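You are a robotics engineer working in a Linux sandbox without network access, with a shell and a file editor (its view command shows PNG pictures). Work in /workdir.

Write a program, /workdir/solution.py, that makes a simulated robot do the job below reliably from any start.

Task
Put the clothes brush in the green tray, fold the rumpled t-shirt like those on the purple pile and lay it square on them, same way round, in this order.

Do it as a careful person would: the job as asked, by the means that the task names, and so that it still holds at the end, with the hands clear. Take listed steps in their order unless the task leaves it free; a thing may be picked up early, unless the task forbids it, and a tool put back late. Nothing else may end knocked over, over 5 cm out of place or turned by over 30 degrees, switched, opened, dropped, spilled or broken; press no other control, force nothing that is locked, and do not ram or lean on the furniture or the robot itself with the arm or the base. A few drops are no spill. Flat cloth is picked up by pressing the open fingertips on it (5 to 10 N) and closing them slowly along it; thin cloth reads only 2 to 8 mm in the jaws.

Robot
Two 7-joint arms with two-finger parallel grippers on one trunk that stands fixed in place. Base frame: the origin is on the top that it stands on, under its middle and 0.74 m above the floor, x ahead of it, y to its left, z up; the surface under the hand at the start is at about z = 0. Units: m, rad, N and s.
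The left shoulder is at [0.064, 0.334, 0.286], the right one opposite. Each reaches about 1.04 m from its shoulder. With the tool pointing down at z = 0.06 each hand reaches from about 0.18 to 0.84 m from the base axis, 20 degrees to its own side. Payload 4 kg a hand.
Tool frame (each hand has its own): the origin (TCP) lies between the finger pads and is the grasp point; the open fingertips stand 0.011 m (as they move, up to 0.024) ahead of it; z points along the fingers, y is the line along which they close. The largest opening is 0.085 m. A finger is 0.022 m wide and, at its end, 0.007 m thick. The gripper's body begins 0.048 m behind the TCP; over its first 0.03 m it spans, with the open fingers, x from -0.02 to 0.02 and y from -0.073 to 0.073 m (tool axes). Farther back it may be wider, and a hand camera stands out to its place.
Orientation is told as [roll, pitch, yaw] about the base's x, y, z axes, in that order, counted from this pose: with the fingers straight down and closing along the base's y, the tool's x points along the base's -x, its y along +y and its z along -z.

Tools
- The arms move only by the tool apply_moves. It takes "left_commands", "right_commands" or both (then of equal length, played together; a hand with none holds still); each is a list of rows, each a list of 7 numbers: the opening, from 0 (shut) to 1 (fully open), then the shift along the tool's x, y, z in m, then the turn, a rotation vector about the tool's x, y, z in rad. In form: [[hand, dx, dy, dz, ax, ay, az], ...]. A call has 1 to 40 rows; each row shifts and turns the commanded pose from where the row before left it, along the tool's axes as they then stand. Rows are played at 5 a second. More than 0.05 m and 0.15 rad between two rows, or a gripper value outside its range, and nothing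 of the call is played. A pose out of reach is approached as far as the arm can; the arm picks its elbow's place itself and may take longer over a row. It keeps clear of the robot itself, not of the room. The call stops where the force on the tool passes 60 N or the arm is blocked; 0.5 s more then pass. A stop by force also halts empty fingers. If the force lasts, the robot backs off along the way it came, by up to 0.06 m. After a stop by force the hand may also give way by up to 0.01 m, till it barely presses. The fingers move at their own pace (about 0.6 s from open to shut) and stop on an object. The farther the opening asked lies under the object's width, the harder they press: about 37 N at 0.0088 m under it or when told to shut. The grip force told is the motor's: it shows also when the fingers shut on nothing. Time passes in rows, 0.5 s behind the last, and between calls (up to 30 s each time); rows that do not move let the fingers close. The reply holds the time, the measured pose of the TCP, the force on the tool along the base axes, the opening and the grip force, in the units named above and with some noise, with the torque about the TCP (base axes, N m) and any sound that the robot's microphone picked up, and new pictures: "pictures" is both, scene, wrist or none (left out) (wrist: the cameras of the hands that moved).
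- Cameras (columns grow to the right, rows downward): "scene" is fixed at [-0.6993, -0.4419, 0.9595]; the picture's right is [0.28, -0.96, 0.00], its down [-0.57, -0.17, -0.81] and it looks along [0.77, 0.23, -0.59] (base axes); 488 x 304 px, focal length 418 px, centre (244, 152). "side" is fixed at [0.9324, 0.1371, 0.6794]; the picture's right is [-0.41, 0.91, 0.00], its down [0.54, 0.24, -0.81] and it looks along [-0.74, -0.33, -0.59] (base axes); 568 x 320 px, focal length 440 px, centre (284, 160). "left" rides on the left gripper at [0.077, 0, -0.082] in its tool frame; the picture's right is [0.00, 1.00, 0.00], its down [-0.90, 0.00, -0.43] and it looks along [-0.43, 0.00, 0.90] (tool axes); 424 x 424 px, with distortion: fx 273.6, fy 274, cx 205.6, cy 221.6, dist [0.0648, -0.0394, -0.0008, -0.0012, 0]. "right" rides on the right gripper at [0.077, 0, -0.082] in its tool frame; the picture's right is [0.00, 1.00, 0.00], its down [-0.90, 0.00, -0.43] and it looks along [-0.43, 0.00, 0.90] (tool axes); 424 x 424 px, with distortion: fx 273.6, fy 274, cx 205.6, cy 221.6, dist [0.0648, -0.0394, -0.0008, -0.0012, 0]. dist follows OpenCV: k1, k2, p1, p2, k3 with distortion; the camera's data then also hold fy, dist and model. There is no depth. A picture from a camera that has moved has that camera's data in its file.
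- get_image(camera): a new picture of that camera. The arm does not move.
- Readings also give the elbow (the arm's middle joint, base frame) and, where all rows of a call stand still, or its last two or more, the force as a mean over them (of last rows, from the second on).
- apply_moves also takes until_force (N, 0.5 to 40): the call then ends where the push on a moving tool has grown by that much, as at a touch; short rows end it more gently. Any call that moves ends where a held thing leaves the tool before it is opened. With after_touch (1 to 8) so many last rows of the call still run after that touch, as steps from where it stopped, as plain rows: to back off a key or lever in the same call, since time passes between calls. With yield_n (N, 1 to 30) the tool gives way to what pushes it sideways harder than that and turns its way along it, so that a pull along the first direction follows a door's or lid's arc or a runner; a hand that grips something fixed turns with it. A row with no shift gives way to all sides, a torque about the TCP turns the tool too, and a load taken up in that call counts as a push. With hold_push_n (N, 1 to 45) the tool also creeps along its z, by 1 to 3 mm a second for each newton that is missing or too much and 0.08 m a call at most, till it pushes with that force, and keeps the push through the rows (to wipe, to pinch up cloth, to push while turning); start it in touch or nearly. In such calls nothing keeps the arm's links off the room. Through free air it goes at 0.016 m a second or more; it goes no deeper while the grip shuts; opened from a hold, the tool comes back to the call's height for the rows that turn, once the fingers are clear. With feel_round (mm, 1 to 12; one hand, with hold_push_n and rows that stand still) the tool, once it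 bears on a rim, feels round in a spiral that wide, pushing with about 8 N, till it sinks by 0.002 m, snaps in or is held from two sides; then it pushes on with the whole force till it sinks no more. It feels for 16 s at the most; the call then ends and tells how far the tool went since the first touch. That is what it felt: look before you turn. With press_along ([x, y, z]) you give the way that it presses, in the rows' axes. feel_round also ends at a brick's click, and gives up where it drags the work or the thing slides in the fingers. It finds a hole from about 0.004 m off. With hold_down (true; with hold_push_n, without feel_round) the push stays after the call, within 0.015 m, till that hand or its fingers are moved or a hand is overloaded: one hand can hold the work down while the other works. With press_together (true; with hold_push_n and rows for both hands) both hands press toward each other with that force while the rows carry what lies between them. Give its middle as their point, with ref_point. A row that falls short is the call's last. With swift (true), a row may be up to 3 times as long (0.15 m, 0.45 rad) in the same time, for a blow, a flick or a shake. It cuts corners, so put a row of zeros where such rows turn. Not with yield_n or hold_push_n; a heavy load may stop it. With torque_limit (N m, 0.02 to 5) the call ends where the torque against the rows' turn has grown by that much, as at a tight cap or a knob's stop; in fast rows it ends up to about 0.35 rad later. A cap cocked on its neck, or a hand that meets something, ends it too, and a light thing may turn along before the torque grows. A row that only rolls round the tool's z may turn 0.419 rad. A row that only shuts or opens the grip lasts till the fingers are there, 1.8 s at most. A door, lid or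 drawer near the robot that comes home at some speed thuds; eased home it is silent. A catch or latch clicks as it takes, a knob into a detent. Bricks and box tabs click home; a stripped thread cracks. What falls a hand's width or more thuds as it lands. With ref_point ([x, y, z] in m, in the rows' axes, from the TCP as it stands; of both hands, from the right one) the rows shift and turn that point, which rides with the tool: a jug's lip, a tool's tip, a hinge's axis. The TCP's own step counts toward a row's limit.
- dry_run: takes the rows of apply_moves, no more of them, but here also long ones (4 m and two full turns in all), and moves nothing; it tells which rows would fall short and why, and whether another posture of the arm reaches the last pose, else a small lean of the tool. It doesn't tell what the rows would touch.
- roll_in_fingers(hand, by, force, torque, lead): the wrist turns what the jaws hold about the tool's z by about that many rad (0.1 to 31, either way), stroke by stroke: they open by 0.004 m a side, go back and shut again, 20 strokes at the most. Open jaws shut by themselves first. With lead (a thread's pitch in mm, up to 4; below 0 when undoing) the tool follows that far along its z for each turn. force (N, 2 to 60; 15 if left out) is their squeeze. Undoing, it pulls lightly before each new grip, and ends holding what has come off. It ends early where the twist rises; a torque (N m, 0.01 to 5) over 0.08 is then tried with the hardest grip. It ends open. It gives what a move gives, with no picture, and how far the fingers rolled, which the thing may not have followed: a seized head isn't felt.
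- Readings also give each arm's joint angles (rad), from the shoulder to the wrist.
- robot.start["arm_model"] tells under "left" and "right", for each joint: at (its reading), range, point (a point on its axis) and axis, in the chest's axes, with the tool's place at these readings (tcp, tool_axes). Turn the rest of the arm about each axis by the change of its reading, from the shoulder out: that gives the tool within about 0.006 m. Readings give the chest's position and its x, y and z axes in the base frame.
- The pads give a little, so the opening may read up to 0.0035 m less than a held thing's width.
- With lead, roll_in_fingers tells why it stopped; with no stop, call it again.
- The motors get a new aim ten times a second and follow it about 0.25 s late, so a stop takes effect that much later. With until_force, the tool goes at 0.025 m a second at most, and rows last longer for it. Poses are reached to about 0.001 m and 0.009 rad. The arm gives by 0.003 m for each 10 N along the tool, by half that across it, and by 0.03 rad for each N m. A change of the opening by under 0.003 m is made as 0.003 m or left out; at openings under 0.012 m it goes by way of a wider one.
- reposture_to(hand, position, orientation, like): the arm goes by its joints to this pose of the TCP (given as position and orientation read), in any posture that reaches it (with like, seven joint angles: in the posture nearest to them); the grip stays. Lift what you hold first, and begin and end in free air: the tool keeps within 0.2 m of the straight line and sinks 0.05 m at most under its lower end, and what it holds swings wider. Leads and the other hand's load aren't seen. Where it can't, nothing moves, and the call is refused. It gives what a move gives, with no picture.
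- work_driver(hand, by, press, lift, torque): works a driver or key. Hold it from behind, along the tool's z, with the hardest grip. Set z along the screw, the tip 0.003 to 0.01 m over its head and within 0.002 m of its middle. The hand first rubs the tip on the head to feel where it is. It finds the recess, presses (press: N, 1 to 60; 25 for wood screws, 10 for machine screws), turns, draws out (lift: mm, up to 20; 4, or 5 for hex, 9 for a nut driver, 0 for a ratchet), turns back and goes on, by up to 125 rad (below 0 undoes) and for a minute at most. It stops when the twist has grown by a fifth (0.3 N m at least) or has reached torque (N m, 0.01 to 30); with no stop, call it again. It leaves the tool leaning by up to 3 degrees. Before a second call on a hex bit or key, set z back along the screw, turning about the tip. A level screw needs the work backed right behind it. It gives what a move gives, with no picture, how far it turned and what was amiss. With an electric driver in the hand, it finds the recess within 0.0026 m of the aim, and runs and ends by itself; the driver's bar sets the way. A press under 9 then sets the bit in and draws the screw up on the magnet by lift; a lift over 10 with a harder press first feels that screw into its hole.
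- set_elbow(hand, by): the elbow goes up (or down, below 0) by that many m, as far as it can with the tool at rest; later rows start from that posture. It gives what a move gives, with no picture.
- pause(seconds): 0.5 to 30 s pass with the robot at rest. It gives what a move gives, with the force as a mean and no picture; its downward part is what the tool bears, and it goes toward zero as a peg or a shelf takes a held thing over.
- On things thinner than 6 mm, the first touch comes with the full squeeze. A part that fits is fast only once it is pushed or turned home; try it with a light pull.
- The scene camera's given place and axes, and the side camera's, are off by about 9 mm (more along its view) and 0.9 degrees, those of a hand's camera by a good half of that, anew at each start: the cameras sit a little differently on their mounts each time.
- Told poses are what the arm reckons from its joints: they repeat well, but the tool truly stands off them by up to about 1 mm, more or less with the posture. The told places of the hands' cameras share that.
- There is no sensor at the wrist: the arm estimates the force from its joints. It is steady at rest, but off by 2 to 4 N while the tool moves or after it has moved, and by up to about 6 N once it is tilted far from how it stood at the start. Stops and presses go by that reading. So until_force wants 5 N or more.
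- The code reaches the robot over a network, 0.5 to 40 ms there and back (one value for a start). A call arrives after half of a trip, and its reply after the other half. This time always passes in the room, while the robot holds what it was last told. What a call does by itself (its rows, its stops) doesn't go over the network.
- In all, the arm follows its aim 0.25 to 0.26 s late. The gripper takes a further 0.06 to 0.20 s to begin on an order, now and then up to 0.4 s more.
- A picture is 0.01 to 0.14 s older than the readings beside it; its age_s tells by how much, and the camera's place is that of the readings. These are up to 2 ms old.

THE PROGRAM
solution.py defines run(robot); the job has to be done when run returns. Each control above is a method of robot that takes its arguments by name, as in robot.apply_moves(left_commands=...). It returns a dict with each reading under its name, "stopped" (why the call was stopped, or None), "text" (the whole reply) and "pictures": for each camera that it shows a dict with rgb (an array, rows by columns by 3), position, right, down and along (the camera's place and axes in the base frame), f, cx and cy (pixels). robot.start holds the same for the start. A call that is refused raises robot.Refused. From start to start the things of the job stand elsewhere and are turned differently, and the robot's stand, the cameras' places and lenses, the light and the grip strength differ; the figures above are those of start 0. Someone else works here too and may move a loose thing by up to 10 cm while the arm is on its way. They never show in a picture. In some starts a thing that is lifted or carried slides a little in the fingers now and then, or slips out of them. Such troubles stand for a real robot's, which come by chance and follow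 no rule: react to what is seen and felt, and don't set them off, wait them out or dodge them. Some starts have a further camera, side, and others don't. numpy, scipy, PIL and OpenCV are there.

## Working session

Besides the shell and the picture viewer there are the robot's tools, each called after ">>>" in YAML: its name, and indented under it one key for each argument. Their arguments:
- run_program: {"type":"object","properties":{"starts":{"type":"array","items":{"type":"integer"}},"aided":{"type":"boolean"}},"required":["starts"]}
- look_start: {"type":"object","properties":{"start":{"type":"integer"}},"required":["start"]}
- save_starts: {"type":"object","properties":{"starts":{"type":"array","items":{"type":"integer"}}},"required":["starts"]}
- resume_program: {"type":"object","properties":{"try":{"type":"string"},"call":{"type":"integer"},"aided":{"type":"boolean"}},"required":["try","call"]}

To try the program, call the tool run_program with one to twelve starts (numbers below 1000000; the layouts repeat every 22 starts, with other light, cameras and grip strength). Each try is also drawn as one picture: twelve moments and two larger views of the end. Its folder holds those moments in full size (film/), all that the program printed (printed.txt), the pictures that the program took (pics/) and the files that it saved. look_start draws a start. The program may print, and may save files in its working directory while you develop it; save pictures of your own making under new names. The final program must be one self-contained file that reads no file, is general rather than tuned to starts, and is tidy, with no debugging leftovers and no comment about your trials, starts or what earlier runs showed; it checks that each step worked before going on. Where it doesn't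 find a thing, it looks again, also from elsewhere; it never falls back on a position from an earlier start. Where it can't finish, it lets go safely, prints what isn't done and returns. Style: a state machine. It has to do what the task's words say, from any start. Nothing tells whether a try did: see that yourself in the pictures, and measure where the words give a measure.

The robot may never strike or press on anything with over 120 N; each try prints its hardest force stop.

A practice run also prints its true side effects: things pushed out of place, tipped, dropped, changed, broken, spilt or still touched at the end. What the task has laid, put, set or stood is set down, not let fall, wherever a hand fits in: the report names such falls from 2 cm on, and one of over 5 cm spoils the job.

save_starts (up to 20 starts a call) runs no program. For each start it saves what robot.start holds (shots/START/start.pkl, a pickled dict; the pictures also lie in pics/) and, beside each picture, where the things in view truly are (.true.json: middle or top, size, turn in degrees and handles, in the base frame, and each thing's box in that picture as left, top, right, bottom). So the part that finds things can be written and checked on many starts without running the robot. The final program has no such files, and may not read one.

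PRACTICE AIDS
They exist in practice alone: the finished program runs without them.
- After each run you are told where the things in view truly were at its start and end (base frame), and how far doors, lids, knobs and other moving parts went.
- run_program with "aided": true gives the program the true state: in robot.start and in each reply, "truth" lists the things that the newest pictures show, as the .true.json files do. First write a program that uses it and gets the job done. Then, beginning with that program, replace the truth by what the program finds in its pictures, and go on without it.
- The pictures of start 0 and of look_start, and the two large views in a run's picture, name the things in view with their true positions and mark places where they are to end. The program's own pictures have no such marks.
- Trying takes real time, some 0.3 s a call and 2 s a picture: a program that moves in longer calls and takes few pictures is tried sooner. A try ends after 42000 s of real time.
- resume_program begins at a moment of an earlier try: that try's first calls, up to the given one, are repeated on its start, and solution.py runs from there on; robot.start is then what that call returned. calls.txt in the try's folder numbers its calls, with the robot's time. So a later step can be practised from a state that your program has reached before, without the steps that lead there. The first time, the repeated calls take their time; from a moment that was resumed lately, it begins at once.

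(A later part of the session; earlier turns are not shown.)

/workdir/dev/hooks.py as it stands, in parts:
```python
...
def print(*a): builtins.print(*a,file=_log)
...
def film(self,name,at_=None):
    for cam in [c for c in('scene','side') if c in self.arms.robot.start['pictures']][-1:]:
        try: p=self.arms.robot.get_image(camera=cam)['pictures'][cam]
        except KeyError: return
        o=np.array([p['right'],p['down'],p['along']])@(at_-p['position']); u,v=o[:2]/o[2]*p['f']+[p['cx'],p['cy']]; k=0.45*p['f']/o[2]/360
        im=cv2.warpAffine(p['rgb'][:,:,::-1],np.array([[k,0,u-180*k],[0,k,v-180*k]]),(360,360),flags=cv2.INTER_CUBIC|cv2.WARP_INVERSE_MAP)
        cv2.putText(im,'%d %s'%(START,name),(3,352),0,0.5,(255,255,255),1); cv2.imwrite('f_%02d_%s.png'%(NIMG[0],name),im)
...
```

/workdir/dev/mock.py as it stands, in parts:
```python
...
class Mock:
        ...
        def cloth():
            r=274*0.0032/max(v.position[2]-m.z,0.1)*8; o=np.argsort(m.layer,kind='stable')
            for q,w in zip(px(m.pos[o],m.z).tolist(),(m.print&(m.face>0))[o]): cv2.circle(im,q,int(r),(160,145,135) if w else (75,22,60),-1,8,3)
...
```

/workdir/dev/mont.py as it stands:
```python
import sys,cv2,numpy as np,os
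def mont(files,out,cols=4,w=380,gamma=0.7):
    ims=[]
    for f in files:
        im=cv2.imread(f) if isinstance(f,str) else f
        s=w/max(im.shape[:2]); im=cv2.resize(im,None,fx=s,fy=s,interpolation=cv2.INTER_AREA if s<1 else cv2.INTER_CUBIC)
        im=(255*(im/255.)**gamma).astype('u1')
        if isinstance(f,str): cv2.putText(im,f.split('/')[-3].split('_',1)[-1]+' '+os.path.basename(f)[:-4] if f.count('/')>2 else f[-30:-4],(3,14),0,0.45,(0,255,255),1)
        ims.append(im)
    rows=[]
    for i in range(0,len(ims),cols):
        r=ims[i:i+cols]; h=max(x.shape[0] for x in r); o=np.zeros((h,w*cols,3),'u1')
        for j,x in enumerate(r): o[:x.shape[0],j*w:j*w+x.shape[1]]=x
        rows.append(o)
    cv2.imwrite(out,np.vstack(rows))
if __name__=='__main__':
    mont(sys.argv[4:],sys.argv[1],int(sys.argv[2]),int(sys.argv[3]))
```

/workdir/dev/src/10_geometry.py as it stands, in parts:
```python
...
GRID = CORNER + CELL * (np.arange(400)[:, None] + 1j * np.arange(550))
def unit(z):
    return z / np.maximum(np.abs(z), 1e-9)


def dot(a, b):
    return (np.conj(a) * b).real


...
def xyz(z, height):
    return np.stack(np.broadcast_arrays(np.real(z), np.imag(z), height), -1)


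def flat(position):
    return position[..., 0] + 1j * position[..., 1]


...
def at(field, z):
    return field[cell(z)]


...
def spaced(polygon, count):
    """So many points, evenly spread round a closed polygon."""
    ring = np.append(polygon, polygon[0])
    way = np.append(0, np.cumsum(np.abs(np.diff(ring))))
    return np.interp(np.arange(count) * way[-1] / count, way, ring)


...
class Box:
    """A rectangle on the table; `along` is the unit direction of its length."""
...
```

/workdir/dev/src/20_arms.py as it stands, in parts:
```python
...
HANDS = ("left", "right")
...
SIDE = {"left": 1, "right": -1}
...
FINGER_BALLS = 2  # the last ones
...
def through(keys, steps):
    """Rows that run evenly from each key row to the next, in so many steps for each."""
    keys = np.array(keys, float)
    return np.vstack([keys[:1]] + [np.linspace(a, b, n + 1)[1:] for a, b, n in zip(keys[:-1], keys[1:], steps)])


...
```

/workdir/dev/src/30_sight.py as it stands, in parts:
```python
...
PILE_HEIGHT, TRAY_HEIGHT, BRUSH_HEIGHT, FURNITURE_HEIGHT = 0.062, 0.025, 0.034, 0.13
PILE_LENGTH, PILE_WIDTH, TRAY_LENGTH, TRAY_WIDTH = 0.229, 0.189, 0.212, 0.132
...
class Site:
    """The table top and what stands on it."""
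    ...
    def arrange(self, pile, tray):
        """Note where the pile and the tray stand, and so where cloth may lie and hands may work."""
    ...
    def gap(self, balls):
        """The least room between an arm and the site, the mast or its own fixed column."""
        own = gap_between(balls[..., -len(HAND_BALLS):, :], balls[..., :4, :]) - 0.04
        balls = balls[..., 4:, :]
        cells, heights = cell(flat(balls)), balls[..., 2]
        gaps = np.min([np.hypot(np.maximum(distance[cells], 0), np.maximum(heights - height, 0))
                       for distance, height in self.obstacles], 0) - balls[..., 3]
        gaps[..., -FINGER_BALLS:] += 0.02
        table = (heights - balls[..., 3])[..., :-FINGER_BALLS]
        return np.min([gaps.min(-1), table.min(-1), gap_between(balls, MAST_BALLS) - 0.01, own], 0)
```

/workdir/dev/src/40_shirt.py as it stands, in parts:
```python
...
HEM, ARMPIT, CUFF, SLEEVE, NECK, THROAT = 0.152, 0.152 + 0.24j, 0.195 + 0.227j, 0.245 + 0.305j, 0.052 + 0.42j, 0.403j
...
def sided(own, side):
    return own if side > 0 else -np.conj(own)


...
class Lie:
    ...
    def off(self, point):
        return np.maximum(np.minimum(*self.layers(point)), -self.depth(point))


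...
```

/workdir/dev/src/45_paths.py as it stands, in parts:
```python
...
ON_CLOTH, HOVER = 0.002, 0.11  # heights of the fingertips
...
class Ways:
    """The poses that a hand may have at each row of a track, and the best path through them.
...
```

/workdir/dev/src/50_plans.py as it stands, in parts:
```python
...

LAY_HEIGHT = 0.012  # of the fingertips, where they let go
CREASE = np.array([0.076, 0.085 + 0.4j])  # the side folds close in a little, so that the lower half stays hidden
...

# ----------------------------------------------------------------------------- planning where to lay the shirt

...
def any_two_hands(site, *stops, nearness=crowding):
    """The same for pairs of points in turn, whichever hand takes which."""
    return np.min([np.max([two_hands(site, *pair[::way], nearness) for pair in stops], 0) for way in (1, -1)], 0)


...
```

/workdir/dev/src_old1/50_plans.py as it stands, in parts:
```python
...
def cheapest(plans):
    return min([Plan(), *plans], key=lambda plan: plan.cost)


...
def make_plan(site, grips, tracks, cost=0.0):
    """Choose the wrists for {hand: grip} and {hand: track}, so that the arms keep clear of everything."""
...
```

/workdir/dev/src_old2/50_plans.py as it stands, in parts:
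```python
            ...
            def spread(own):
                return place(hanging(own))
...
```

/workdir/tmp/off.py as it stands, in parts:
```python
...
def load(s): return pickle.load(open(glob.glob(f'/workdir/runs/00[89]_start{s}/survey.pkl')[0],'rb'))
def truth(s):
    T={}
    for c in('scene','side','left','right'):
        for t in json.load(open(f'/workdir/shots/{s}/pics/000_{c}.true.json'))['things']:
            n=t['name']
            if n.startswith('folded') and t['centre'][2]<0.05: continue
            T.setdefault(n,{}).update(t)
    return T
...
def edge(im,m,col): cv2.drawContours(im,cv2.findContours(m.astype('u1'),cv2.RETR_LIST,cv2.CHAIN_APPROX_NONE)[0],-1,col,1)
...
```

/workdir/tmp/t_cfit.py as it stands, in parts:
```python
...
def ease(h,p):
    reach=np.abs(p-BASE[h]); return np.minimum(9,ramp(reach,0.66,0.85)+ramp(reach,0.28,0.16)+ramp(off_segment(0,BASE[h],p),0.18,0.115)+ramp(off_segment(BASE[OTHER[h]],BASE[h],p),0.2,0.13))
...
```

View /workdir/tmp/a.png

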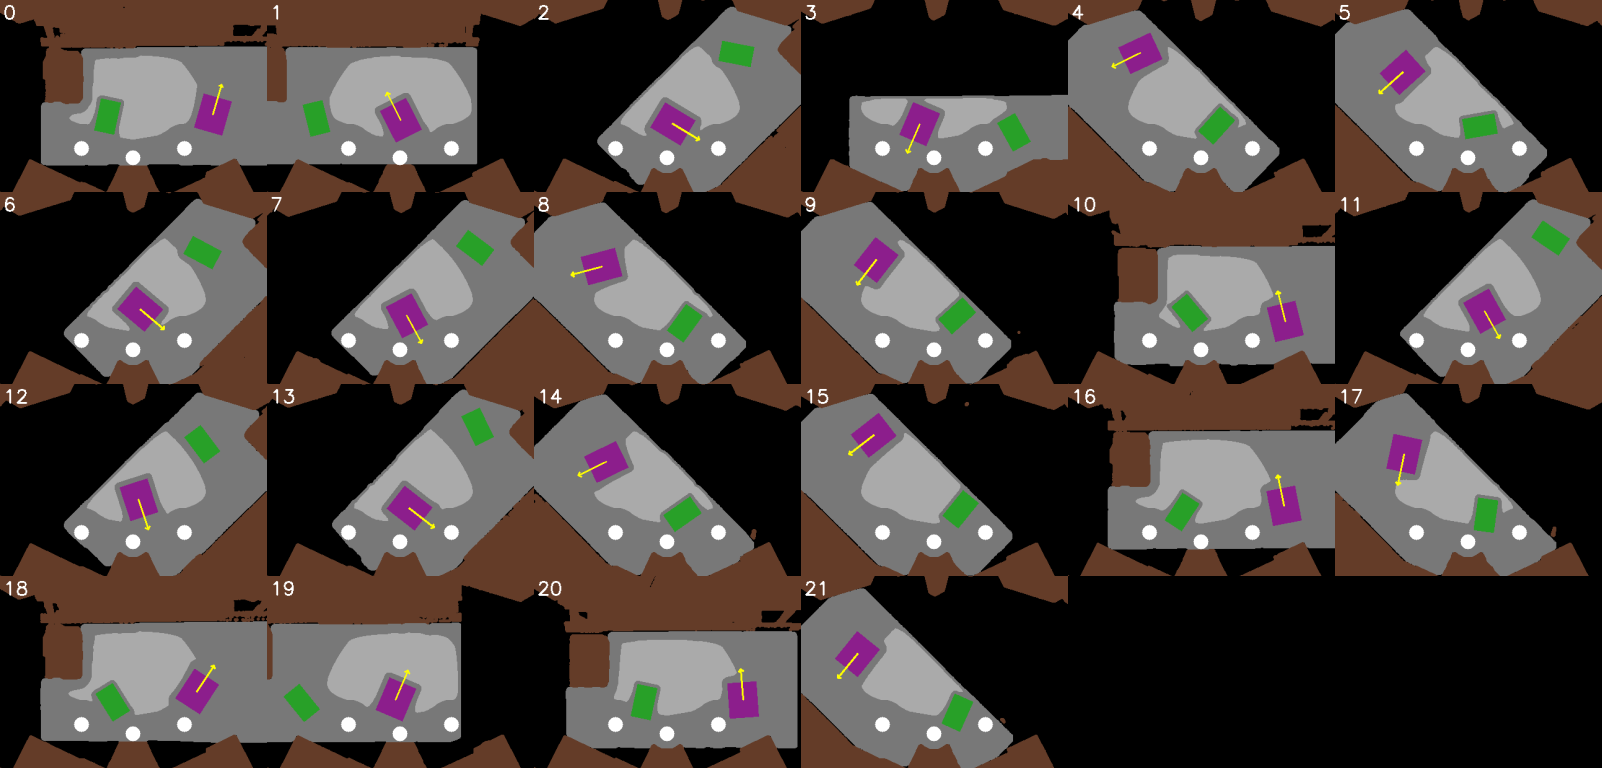

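```bash
cd /workdir/runs/028_start81; ls *.png; python3 ../../dev/mont.py ../../tmp/a.png 4 400 f_side_*.png p_*.png f_scene_0[13].png
```

```text
d_01.png
f_scene_01.png
f_scene_03.png
f_scene_05.png
f_scene_07.png
f_scene_09.png
f_side_02.png
f_side_04.png
f_side_06.png
f_side_08.png
f_side_10.png
film.png
p_01_after.png
```

View /workdir/tmp/a.png

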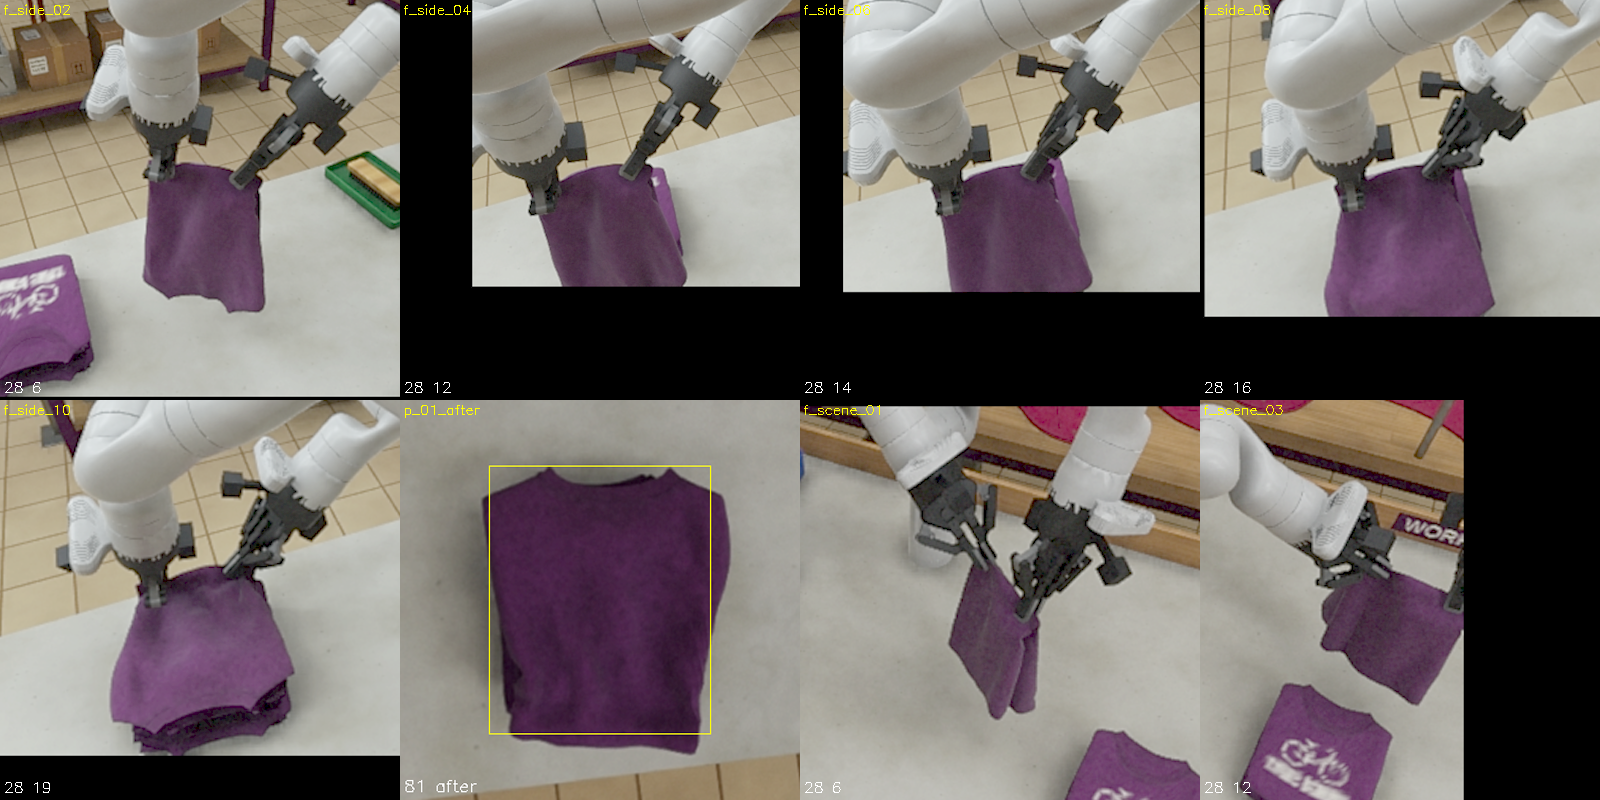

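```bash
cd /workdir
ls runs/028_start81/film | tail -4; python3 - <<'E'
import cv2,glob,numpy as np
im=cv2.imread('/workdir/runs/028_start81/film.png'); print(im.shape)
fs=sorted(glob.glob('/workdir/runs/028_start81/film/*')); print(fs[-3:])
h,w=im.shape[:2]; cv2.imwrite('/workdir/tmp/a.png',im[int(h*0.55):])
E
```

```text
08_298s.png
09_300s.png
10_300s.png
11_313s.png
(1000, 1280, 3)
['/workdir/runs/028_start81/film/09_300s.png', '/workdir/runs/028_start81/film/10_300s.png', '/workdir/runs/028_start81/film/11_313s.png']
```

View /workdir/tmp/a.png

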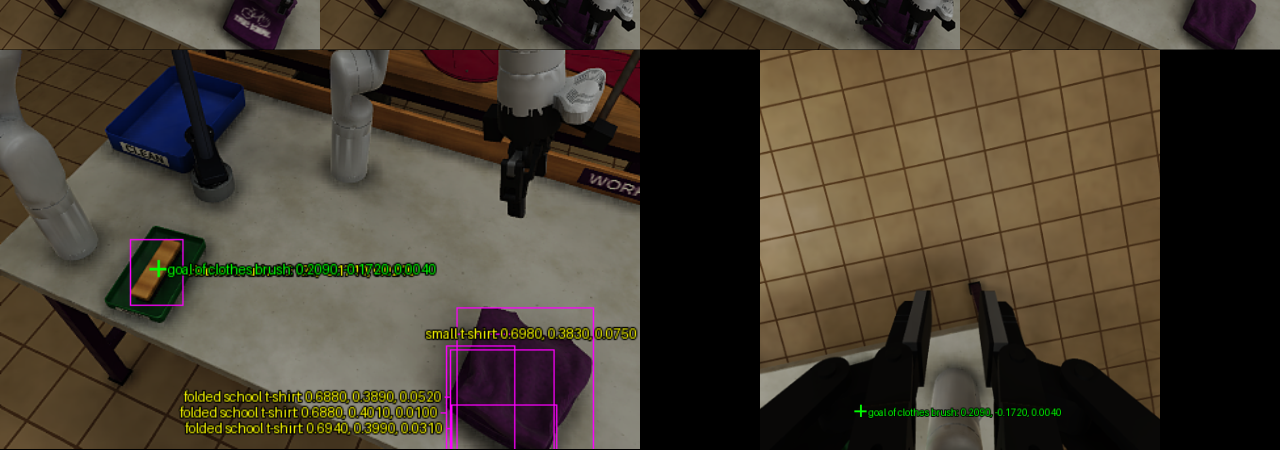

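```bash
cd /workdir; cat dev/seq.py dev/pick.py | head -40; python3 dev/seq.py 021; for s in 93 94 107; do echo "--- $s"; grep -E "^(==|  pile|picture)|stop|block|: " runs/021_start$s/log.txt | grep -v -E "^== inspect" | cut -c1-150 | awk '{printf "%s | ", $0} END {print ""}' | sed 's/== //g; s/ t [0-9.]*//g' | cut -c1-1800; done
```

```text
import sys,glob,re
ab={'draw_out':'D','open_strip':'O','spread':'S','fold_side':'F','fold_across':'H','stack':'T','end':'E','adjust':'A'}
for d in sorted(glob.glob(f'/workdir/runs/{sys.argv[1]}_start*')):
    out=[]; sb=[]
    for l in open(d+'/log.txt'):
        w=l.split()
        if l.startswith('picture'): out.append(ab.get(w[2],w[2].replace('spread_',''))+(w[3] if len(w)>3 else ''))
        elif l.startswith('  fit'): out.append('(%s)'%w[2].split('.')[0])
        elif l.startswith('  squared'): out.append('{%.0fx%.0f r%s}'%(1e3*float(w[1]),1e3*float(w[3]),w[5]))
        elif re.match(r'[a-zA-Z_ ]+: ',l) and not l.startswith((' ','Not')):
            if l[:70].strip() not in sb: sb.append(l[:70].strip())
            out.append('!%d'%sb.index(l[:70].strip()))
    s=' '.join(out); s=re.sub(r'\(\d+\) \((\d+)\) ',r'[\1]',s); s=re.sub(r'\((\d+)\) ',r'(\1)',s)
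    print(d.split('start')[1],s[:420],sb)
# pick.py RUN regex [cols w]: montage of debug pictures whose name matches
import sys,glob,re
sys.path.insert(0,'/workdir/dev')
from mont import mont
import cv2
f=[]
for d in sorted(glob.glob('/workdir/runs/%s*'%sys.argv[1])):
    for l in open(d+'/log.txt'):
        w=l.split()
        if l.startswith('picture') and re.search(sys.argv[2],w[2]):
            im=cv2.imread(d+'/d_%02d.png'%int(w[1])); cv2.putText(im,w[1],(3,16),0,0.6,(0,255,255),1); f.append(im)
a,b=(map(int,sys.argv[5:7]) if len(sys.argv)>6 else (0,99)); print(len(f))
mont(f[a:b],'/workdir/tmp/a.png',int(sys.argv[3]),int(sys.argv[4]),0.7)
103 [30]D0.9 [24]O0.8 [13]hesl9.9 [6]hehe7.4 [17]D0.7 [21]D0.7 [21]O0.9 [4]slhe9.5 [7]slsl11.0 [7]slhe9.9 [7]hehe8.9 (10)F0.2 (5)bad !0 [5]slhe10.9 [6]hehe8.1 (14)F0.2 (6)bad !0 [7]slhe10.1 (11)F0.3 (7)F1.7 ['Spreading the shirt again: the first side fold is off']
107 [31]D0.9 [29]D0.9 [23]D0.7 [18]D0.8 [27]D0.6 [29]O1.5 [6]slhe17.9 [7]slhe13.1 [7]shsh14.2 [6]hesl14.1 !0 [29]D0.5 [19]O1.4 [8]D0.5 [30]D0.6 [32]O1.4 [20]D0.5 [22]O1.4 [10]D0.6 ['spread: stopped in row 14 (left hand): the arm was blocked (hand on so']
108 [31]D0.5 [32]O1.1 [5]hesl8.0 [5]hesl8.9 [6]slsl8.3 [7]hesl9.6 [6]hesl6.9 [12]hesl7.5 [8]hesl8.3 (11)F0.2 (4)F0.4 {427x156 r10} bad !0 [18]D0.5 [25]O1.2 [13]shsh7.8 [16]D0.5 [19]O1.2 [9]D0.4 [21]D0.5 ['Spreading the shirt again: the side folds are off']
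88 !0 [31]D0.5 [30]O1.1 [10]hesl8.8 [9]hesl8.1 [9]hesl6.6 [19]D0.4 [26]O1.0 [12]D0.4 [18]O1.1 [4]shsh6.7 [6]hesl6.5 (5)F0.2 (4)F0.2 {418x148 r6} bad !1 [19]D0.5 [25]O1.2 [9]slhe7.3 [17]D0.4 [26]D0.5 ['place_brush: stopped (right hand): the held thing left the tool; the c', 'Spreading the shirt again: the side folds are off']
89 [35]D0.5 [27]O1.7 [4]slhe14.8 (13)F0.1 (5)F0.7 {426x167 r13} H6.5 {223x174 r6} T7.6 []
90 [32]D0.7 [22]O2.1 [8]slhe15.5 [10]slhe15.3 (9)slhe13.2 (9)F0.7 (7)bad !0 [8]slhe20.1 [7]slsl15.0 [10]hehe15.1 (10)F0.8 (3)bad !0 [4]slhe18.3 [8]hehe12.6 (8)F1.0 (4)F6.4 {419x142 r15} bad !1 [21]D0.9 [29]O2.1 [12]slhe14.9 [6]slsl14.3 ['Spreading the shirt again: the first side fold is off', 'Spreading the shirt again: the side folds are off']
92 [31]D0.7 [23]O1.2 [21]D0.7 [23]O1.2 [5]hesl7.9 [12]hesl9.4 [11]hesl10.1 [11]hesl10.4 [11]hesl10.4 (12)F0.4 (8)bad !0 [8]D0.8 [23]O1.2 [17]D0.7 [26]O1.3 [5]slsl9.2 [6]hehe8.5 (14)F0.2 (6)bad !0 [6]slhe10.0 ['Spreading the shirt again: the first side fold is off']
93 [31]D0.8 [23]O2.8 [10]hehe9.6 (13)F0.5 (12)bad !0 [13]hesl14.6 [8]shsh15.4 [10]hehe14.0 (9)hesl11.3 [7]hehe9.7 [14]hesl13.1 [6]shsh13.5 [7]hehe10.0 (6)F0.5 (3)F2.2 {423x143 r6} bad !1 [21]D0.6 [28]D1.0 [25]D0.7 [24]O2.9 ['Spreading the shirt again: the first side fold is off', 'Spreading the shirt again: the side folds are off']
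94 [31]D0.7 [25]D0.7 [23]O2.9 [22]D0.6 [15]D0.7 [22]O2.6 !0 [3]slhe25.4 [16]D1.6 [29]O3.0 [7]slhe30.5 [14]slhe25.6 [15]hesl27.9 (4)slhe25.7 [9]slsl23.0 !1 [9]slsl24.3 [8]hehe23.7 (8)F2.6 (3)F6.6 ['open_strip: stopped in row 1 (right hand): the held thing left the too', 'spread: stopped in row 2 (right hand): the held thing left the tool; t']
96 [33]D0.7 [30]D0.7 [25]D0.8 [21]O4.3 [13]D0.7 [24]O3.4 [3]shsh13.3 [9]hesl8.9 [6]hesl10.3 [4]hehe9.5 (10)F0.6 (5)F1.4 {424x159 r8} bad !0 [16]D0.7 [18]D0.8 [27]D0.8 [27]D0.8 [24]D1.0 [20]O3.0 ['Spreading the shirt again: the side folds are off']
98 [31]D0.4 [32]O1.3 [9]slsl9.2 [10]hesl10.4 (11)F0.4 (5)F2.2 {419x160 r6} bad !0 [17]D0.5 [31]O1.4 [9]shsh11.0 (10)F0.2 (5)F0.3 {430x171 r17} H3.3 {211x175 r3} T2.8 ['Spreading the shirt again: the side folds are off']
99 [31]D0.7 [22]O1.7 [6]slsl17.2 [6]hehe16.4 (9)slhe15.8 [11]hehe13.2 [14]shsh16.9 [10]hehe13.5 [7]hehe14.9 [8]hesl24.0 [5]hehe14.5 [14]shsh17.0 (12)hehe13.0 [8]hehe15.0 (12)F6.2 (7)bad !0 [6]D0.7 [20]O1.8 [6]hesl17.1 ['Spreading the shirt again: the first side fold is off']
--- 93
survey |   pile (0.551,0.419) 131 tray (0.202,-0.074) | take_brush | place_brush |    t102.5 +2.1 r2 n2 until l [0.202 -0.074 0.029] F[-2 3 0] w41.6 dq[0.0 -0.0 0.0]  stopped in row 2 (left hand): the force on the tool changed by as  | check_brush | draw_out | picture 1 draw_out 0.8 | open_strip | picture 2 open_strip 2.8 |    t192.7 +2.5 r47 n5 until l [0.301 0.321 0.390] F[-2 -4 -0] w4.4 dq[-0.2 0.2 0.0] r [0.414 -0.108 0.391] F[-1 3 -1] w5.1 dq[0.1 -0.1 0.0]  stopped i | spread | picture 3 spread_hehe 9.6 |    t246.7 +1.4 r24 n2 until l [0.437 0.240 0.494] F[-0 0 0] w3.2 dq[-0.1 0.1 -0.0] r [0.469 -0.020 0.494] F[-1 2 -1] w3.2 dq[0.0 -0.1 0.0]  stopped in | fold_side | picture 4 fold_side 0.5 |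 check_side | picture 5 bad | Spreading the shirt again: the first side fold is off | spread | picture 6 spread_hesl 14.6 | spread | picture 7 spread_shsh 15.4 | spread | picture 8 spread_hehe 14.0 |    t429.3 +1.7 r26 n2 until l [0.273 0.338 0.495] F[1 1 1] w4.0 dq[-0.0 0.0 0.0] r [0.481 0.153 0.493] F[-3 4 1] w3.6 dq[0.0 -0.1 0.1]  stopped in row | spread | picture 9 spread_hesl 11.3 | spread | picture 10 spread_hehe 9.7 | spread | picture 11 spread_hesl 13.1 |    t573.9 +1.6 r19 n2 until l [0.253 0.281 0.539] F[1 0 -0] w4.0 dq[-0.1 0.1 0.0] r [0.512 0.140 0.538] F[-6 4 3] w4.0 dq[0.1 -0.2 0.1]  stopped in ro | spread | picture 12 spread_shsh 13.5 | spread | picture 13 spread_hehe 10.0 | fold_side | picture 14 fold_side 0.5 | check_side | fold_side | picture 15 fold_side 2.2 | check_strip | picture 16 bad | Spreading the shirt again: the side folds are off | draw_out | picture 17 draw_out 0.6 | open_strip | draw_out | picture 18 draw_out 1.0 |    t824.9 +2.5 r19 n2 until l [0.306 0.285 0.030] F[-2 -0 5] w40.1 dq[-0.0 0.1 -0.1]  stopped in row 2 (left hand): the force on the t
--- 94
survey |   pile (0.265,-0.050) -132 tray (0.626,-0.448) | take_brush | place_brush |    t93.2 +2.2 r2 n2 until r [0.626 -0.449 0.029] F[-1 2 -2] w41.7 dq[0.0 -0.0 0.0]  stopped in row 2 (right hand): the force on the tool changed by as | check_brush | draw_out | picture 1 draw_out 0.7 | open_strip | draw_out | picture 2 draw_out 0.7 |    t144.8 +2.5 r21 n2 until r [0.378 -0.406 0.026] F[0 -0 0] w40.8 dq[0.0 -0.1 0.1]  stopped in row 2 (right hand): the force on the tool changed by a | open_strip | picture 3 open_strip 2.9 | draw_out | picture 4 draw_out 0.6 | spread | draw_out | picture 5 draw_out 0.7 | open_strip | picture 6 open_strip 2.6 |    t367.8 +0.7 r10 n1 l [0.590 -0.172 0.032] F[-0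 -2 0] w24.0 dq[0.0 -0.0 0.1] r [0.429 -0.673 0.033] F[-0 1 -1] w24.0 dq[0.2 -0.3 0.3]  stopped in ro | open_strip: stopped in row 1 (right hand): the held thing left the tool; the commanded pose is now the measured one |   pile (0.265,-0.050) -132 tray (0.598,-0.435) | spread | picture 7 spread_slhe 25.4 | draw_out | picture 8 draw_out 1.6 | open_strip | picture 9 open_strip 3.0 | spread | picture 10 spread_slhe 30.5 | spread | picture 11 spread_slhe 25.6 | spread | picture 12 spread_hesl 27.9 | spread | picture 13 spread_slhe 25.7 | spread | picture 14 spread_slsl 23.0 |    t822.3 +0.9 r14 n7 swift l [0.144 -0.188 0.121] F[-1 -3 3] w5.7 dq[-0.0 0.0 -0.0] r [0.549 -0.322 0.120] F[-1 -0 -1] w31.2 dq[-0.0 -0.0 0.0] miss 2 | spread: stopped in row 2 (right hand): the held thing left the tool; the commanded pose is now the measured one |   pile (0.265,-0.050) -132 tray (0.603,-0.423) | spread | picture 15 spread_slsl 24.3 | spread | picture 16 spread_hehe 23.7 | fold_side | picture 17 fold_side 2.6 | check_side | fold_side | picture 18 fold_side 6.6 | Not done: fold the t-shirt; lay it 
--- 107
survey |   pile (0.212,0.029) -21 tray (0.201,0.631) | take_brush | place_brush |    t101.1 +2.1 r2 n2 until l [0.201 0.631 0.029] F[1 -0 -1] w41.6 dq[-0.0 0.1 -0.1]  stopped in row 2 (left hand): the force on the tool changed by as | check_brush | draw_out | picture 1 draw_out 0.9 | open_strip | draw_out | picture 2 draw_out 0.9 | open_strip | draw_out | picture 3 draw_out 0.7 | open_strip | draw_out | picture 4 draw_out 0.8 | open_strip | draw_out | picture 5 draw_out 0.6 | open_strip | picture 6 open_strip 1.5 | spread | picture 7 spread_slhe 17.9 | spread | picture 8 spread_slhe 13.1 | spread | picture 9 spread_shsh 14.2 | spread | picture 10 spread_hesl 14.1 |    t559.2 +3.2 r64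 n25 swift l [0.840 0.206 0.535] F[-2 -1 2] w3.6 dq[-0.1 0.2 -0.2] r [0.662 -0.037 0.452] F[-0 -1 -5] w2.8 dq[-0.0 -0.0 0.0] miss 73 |       ! stops so far: 1 | spread: stopped in row 14 (left hand): the arm was blocked (hand on something outside); the commanded pose is now the measured one |       ! stops so far: 1 |       ! stops so far: 1 |       ! stops so far: 1 |    t576.4 +5.2 r64 n3 until r [0.520 -0.052 0.034] F[1 -2 1] w2.8 dq[0.0 -0.0 3.1]  stopped in row 3 (right hand): the force on the tool changed by as |       ! stops so far: 1 |       ! stops so far: 1 |       ! stops so far: 1 |       ! stops so far: 1 | draw_out | picture 11 draw_out 0.5 |       ! stops so far: 1 |       ! stops so far: 1 |       ! stops so far: 1 |       ! stops so far: 1 |       ! stops so far: 1 |       ! stops so far: 1 |       ! stops so far: 1 |       ! stops so far: 1 |       ! stops so far: 1 |       ! stops so far: 1 | open_strip | picture 12 open_strip 1.4 |       ! stops so far: 1 |       ! stops so far: 1 |       ! stops so far: 1 |       ! stops so far: 1 |       ! stops so far: 1 |       ! sto
```

```bash
cd /workdir; python3 dev/pick.py 021_start94 . 6 260
```

```text
18
```

View /workdir/tmp/a.png

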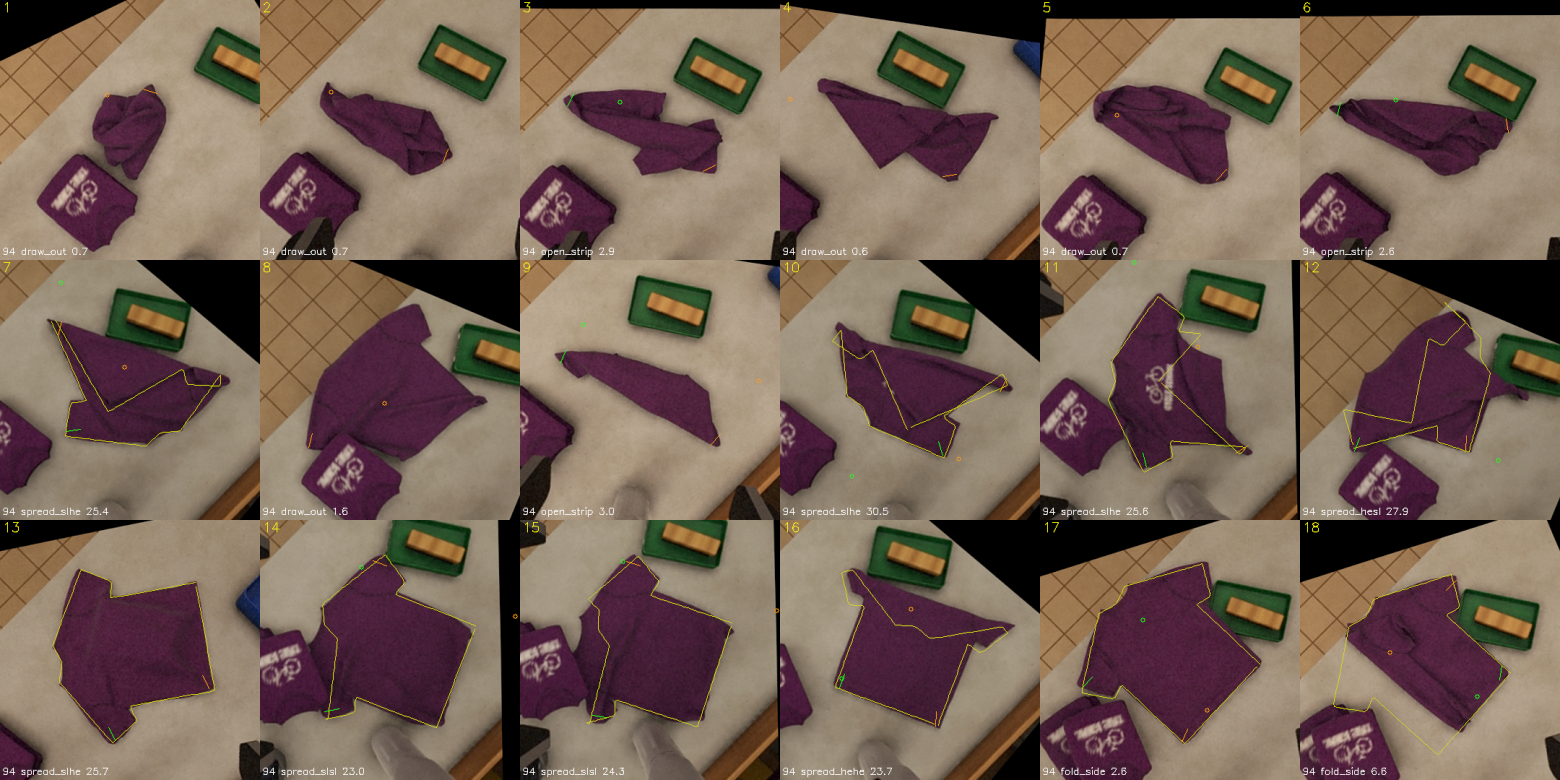

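```bash
cd /workdir; python3 - <<'E'
p='dev/src/50_plans.py'; s=open(p).read()
a=s.index('LAY_HEIGHT = 0.012'); b=s.index('# ----------------------------------------------------------------------------- planning where to lay')
s=s[:a]+'''# The shirt lies face up. Each fold is made by pinching up its crease, so that the flap hangs, and by setting the
# crease down again with the flap beneath. The cross fold is set down on the pile.
LAY_HEIGHT = 0.012  # of the fingertips, where they let go
SIDE_PINCHES = np.array([0.069 + 0.022j, 0.074 + 0.365j])
STRIP_WIDTH = 0.167  # the creases come to lie a little outside the pinches
CHEST, CHEST_SPAN = 0.224, 0.1  # from the collar to the cross fold, and between the two pinches on it
OVERHANG = 0.045  # the folded shirt first hangs so far over the pile's edge, and is then drawn up


def plan_side_fold(site, cloth, lie, side):
    """Fold one side under, with its sleeve."""
    up, outward = 1j * lie.turn, side * lie.turn
    hem, shoulder = lie.spread(sided(SIDE_PINCHES, side))
    hem = cloth.edge(hem, -up) + SIDE_PINCHES[0].imag * up
    inward, height, taut = through([(0, ON_CLOTH, 0), (0.155, 0.14, 0.0025), (0.004, LAY_HEIGHT, 0.0025)], [4, 4]).T
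    tracks = [np.column_stack([xyz(point - inward * outward + taut * away, height), np.angle(outward) + 0 * height])
              for point, away in ((hem, -up), (shoulder, up))]
    return cheapest(make_plan(site, dict(zip(hands, tracks)), neat=True) for hands in (HANDS, HANDS[::-1]))


def chest_line(strip):
    return strip.centre + strip.along * (strip.length / 2 - CHEST)


def plan_stack(site, start, up):
    """Lift the strip by its cross fold, carry it to the pile's collar end, and draw it on to the pile."""
    pile, hang = site.pile, CHEST - 0.02
    end = pile.centre + pile.along * (PILE_LENGTH / 2 - hang)
    top, brink, low = PILE_HEIGHT + hang + 0.03, PILE_HEIGHT + hang - OVERHANG, PILE_HEIGHT + 0.022
    keys = [(start, 0.001), (start, 0.7 * hang), (start, top), (end + (hang + 0.035) * pile.along, top),
            (end + (hang + 0.035) * pile.along, brink + 0.005), (end + (hang - 0.02) * pile.along, brink),
            (end + OVERHANG * pile.along, low + 0.006), (end, low)]
    plans = []
    for way in (1, -1):
        first, last = np.angle(way * up), np.angle(way * pile.along)
        early = np.clip(last - first, -0.55, 0.55)
        angles = [first, first + early / 2, first + early] + [last] * 5
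        x, y, height, angle = through([(point.real, point.imag, z, turn) for (point, z), turn in zip(keys, angles)],
                                      [2, 2, 6, 1, 1, 3, 2]).T
        across = 0.5j * CHEST_SPAN * np.exp(1j * angle)
        plans.append(make_plan(site, {hand: np.column_stack([xyz(x + 1j * y + SIDE[hand] * across, height), angle])
                                      for hand in HANDS}, neat=True))
    return cheapest(plans)


def rehearse(site, cloth, lie):
    """The cost of the hardest step in folding and stacking a shirt that lies flat."""
    return max(plan_stack(site, lie.spread(1j * (NECK.imag - CHEST)), 1j * lie.turn).cost,
               *(plan_side_fold(site, cloth, lie, side).cost for side in (1, -1)))


'''+s[b:]
open(p,'w').write(s)
p='dev/src/30_sight.py'; s=open(p).read()
s=s.replace("gaps[..., -FINGER_BALLS:] += 0.02","gaps[..., -FINGER_BALLS:] += 0.005")
open(p,'w').write(s)
E
cat >> tmp/off.py <<'E'
def true_site(s):
    site=Site(); site.__dict__.update(pickle.load(open('/workdir/tmp/sites.pkl','rb'))[s])
    T=truth(s); p=T['folded school t-shirt']; t=T['green tray']; tc=t.get('centre',t.get('top'))
    site.arrange(Box(complex(*p['centre'][:2]),np.exp(1j*np.radians(p['yaw']+90)),.229,.189),Box(complex(*tc[:2]),np.exp(1j*np.radians(t['yaw']+90)),.212,.132)); return site
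E
cat > tmp/t_T2.py <<'E'
exec(open('/workdir/tmp/off.py').read())
out={}
for s in map(int,sys.argv[2:]):
    site=true_site(s); rng=np.random.default_rng(s)
    trunk=spaced(np.array([-.152,.152,.152+.38j,.42j,-.152+.38j]),30)
    c=GRID[(site.room>0.14)&(site.ease['left']+site.ease['right']<3)]
    c=rng.choice(c,6000); turn=np.exp(2j*np.pi*rng.random(6000)); pts=c[:,None]+turn[:,None]*(trunk-0.196j)
    ok=(at(site.room,pts).min(1)>0.015)
    for side in(1,-1): ok&=any_two_hands(site,(c[:,None]+turn[:,None]*(sided(SIDE_PINCHES,side)-0.196j)).T)<2
    idx=np.nonzero(ok)[0][:70]; R=[]
    for k in idx:
        p=plan_stack(site,c[k],1j*turn[k]); sp=[0]*4; way=0
        if p.paths:
            line=unit(flat(p.paths['left'][0]-p.paths['right'][0])); way=np.sign(dot(line[1],-turn[k]))
            sp=[np.arcsin(dot(line[r],flat(p.paths[h][1][r,:,2]))) for h in HANDS for r in(1,-2)]
        R.append((c[k],1j*turn[k],p.cost,way,*sp))
    out[s]=R; R=sorted(R,key=lambda r:r[2]); costs=np.array([r[2] for r in R])
    print(s,'n',ok.sum(),'pile %.0f'%np.degrees(np.angle(site.pile.along)),'share<6,10,20: %.2f %.2f %.2f'%tuple((costs<v).mean() for v in(6,10,20)) if len(R) else '',*['%.1f@%.0f[%.1f %.1f|%.1f %.1f]'%(r[2],np.degrees(np.angle(r[1])),*r[4:]) for r in R[:2]],flush=True)
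pickle.dump(out,open('/workdir/tmp/T2_%s.pkl'%sys.argv[1],'wb'))
E
export OMP_NUM_THREADS=1 OPENBLAS_NUM_THREADS=1; (python3 tmp/t_T2.py a 0 1 2 3 4 5 6 7 8 9 10 > tmp/s1.txt 2>&1 &  python3 tmp/t_T2.py b 11 12 13 14 15 16 17 18 19 20 21 > tmp/s2.txt 2>&1; wait); cat tmp/s1.txt tmp/s2.txt
```

```text
0 n 805 pile -16 share<6,10,20: 0.36 0.41 0.41 1.8@-10[-0.5 -0.5|0.0 0.0] 1.9@-8[-0.5 -0.5|0.0 0.0]
1 n 144 pile 27 share<6,10,20: 0.76 0.79 0.80 1.7@107[-0.1 -0.2|0.1 0.1] 1.7@105[-0.1 -0.2|0.1 0.1]
2 n 496 pile -121 share<6,10,20: 0.21 0.21 0.21 1.2@-103[-0.3 -0.3|0.1 0.1] 1.3@-106[-0.3 -0.3|0.1 0.1]
3 n 0 pile 157 
4 n 711 pile 115 share<6,10,20: 0.10 0.17 0.26 3.0@107[0.0 -0.0|0.8 0.8] 3.4@116[0.0 -0.0|0.8 0.8]
5 n 87 pile 132 share<6,10,20: 0.31 0.57 0.57 3.1@119[-0.3 -0.3|0.5 0.5] 3.3@133[-0.3 -0.3|0.5 0.5]
6 n 152 pile -130 share<6,10,20: 0.17 0.17 0.17 1.5@-123[-0.3 -0.3|0.1 0.1] 1.5@-127[-0.3 -0.3|0.1 0.1]
7 n 540 pile -152 share<6,10,20: 0.26 0.26 0.26 2.4@-151[-0.4 -0.4|0.4 0.4] 2.4@-150[-0.4 -0.4|0.4 0.4]
8 n 171 pile 105 share<6,10,20: 0.03 0.10 0.43 3.1@114[0.0 -0.0|0.6 0.7] 3.9@123[-0.1 -0.1|0.6 0.7]
9 n 157 pile 142 share<6,10,20: 0.14 0.56 0.64 2.4@119[-0.3 -0.3|0.5 0.5] 2.5@118[-0.3 -0.3|0.5 0.5]
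10 n 391 pile 14 share<6,10,20: 0.39 0.51 0.51 2.4@68[-0.5 -0.5|0.3 0.3] 3.0@83[-0.7 -0.7|0.1 0.1]
11 n 628 pile -151 share<6,10,20: 0.33 0.33 0.33 2.2@-120[-0.4 -0.4|0.0 0.0] 2.4@-163[-0.4 -0.4|0.4 0.4]
12 n 176 pile -162 share<6,10,20: 0.06 0.07 0.10 2.4@-133[-0.5 -0.5|0.3 0.3] 2.4@-142[-0.4 -0.4|0.4 0.4]
13 n 818 pile -128 share<6,10,20: 0.34 0.34 0.34 1.5@-121[-0.3 -0.3|0.1 0.1] 1.5@-99[-0.3 -0.3|0.1 0.1]
14 n 88 pile 116 share<6,10,20: 0.36 0.54 0.54 1.9@121[-0.1 -0.1|0.4 0.4] 2.1@122[-0.1 -0.1|0.4 0.4]
15 n 981 pile 128 share<6,10,20: 0.10 0.16 0.24 3.3@107[0.0 -0.0|0.8 0.8] 3.5@126[-0.1 -0.1|0.8 0.8]
16 n 840 pile 11 share<6,10,20: 0.34 0.44 0.51 2.3@96[-0.7 -0.7|0.1 0.1] 2.4@-8[-0.6 -0.7|0.1 0.1]
17 n 183 pile 168 share<6,10,20: 0.46 0.53 0.53 2.6@122[-0.4 -0.4|0.4 0.4] 2.6@129[-0.4 -0.4|0.4 0.4]
18 n 458 pile -33 share<6,10,20: 0.66 0.69 0.70 1.3@-11[-0.3 -0.3|0.1 0.2] 1.3@-5[-0.3 -0.3|0.1 0.2]
19 n 489 pile -23 share<6,10,20: 0.36 0.37 0.37 2.4@-14[-0.5 -0.5|0.3 0.3] 2.5@-54[-0.7 -0.7|0.1 0.1]
20 n 387 pile 4 share<6,10,20: 0.30 0.51 0.56 2.1@83[-0.5 -0.5|0.3 0.3] 2.1@98[-0.5 -0.5|0.3 0.3]
21 n 534 pile 141 share<6,10,20: 0.10 0.17 0.26 2.8@96[-0.1 -0.1|0.7 0.6] 3.2@79[-0.1 -0.1|0.7 0.6]
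```

```bash
cd /workdir; cat > tmp/t_T3.py <<'E'
exec(open('/workdir/tmp/off.py').read())
D={}
for k in 'ab': D.update(pickle.load(open('/workdir/tmp/T2_%s.pkl'%k,'rb')))
ims=[]
for s,R in sorted(D.items()):
    site=true_site(s); im=np.full((150,260,3),255,'u1')
    for v in (5,10,20): cv2.line(im,(0,140-int(v*5)),(260,140-int(v*5)),(220,220,220))
    x=int((np.angle(site.pile.along)/np.pi+1)*125)+5; cv2.line(im,(x,0),(x,150),(0,160,0))
    for c,u,cost,way,*_ in R: cv2.circle(im,(int((np.angle(u)/np.pi+1)*125)+5,140-int(min(cost,26)*5)),2,(255,0,0) if way>0 else (0,0,255) if way<0 else (0,0,0),-1)
    cv2.putText(im,str(s),(3,147),0,.5,(0,0,0)); cv2.rectangle(im,(0,0),(259,149),(0,0,0)); ims.append(im)
ims+=[0*ims[0]]*2
cv2.imwrite('/workdir/tmp/a.png',np.vstack([np.hstack(ims[i:i+6]) for i in range(0,24,6)]))
E
python3 tmp/t_T3.py
```

```text
(no output)
```

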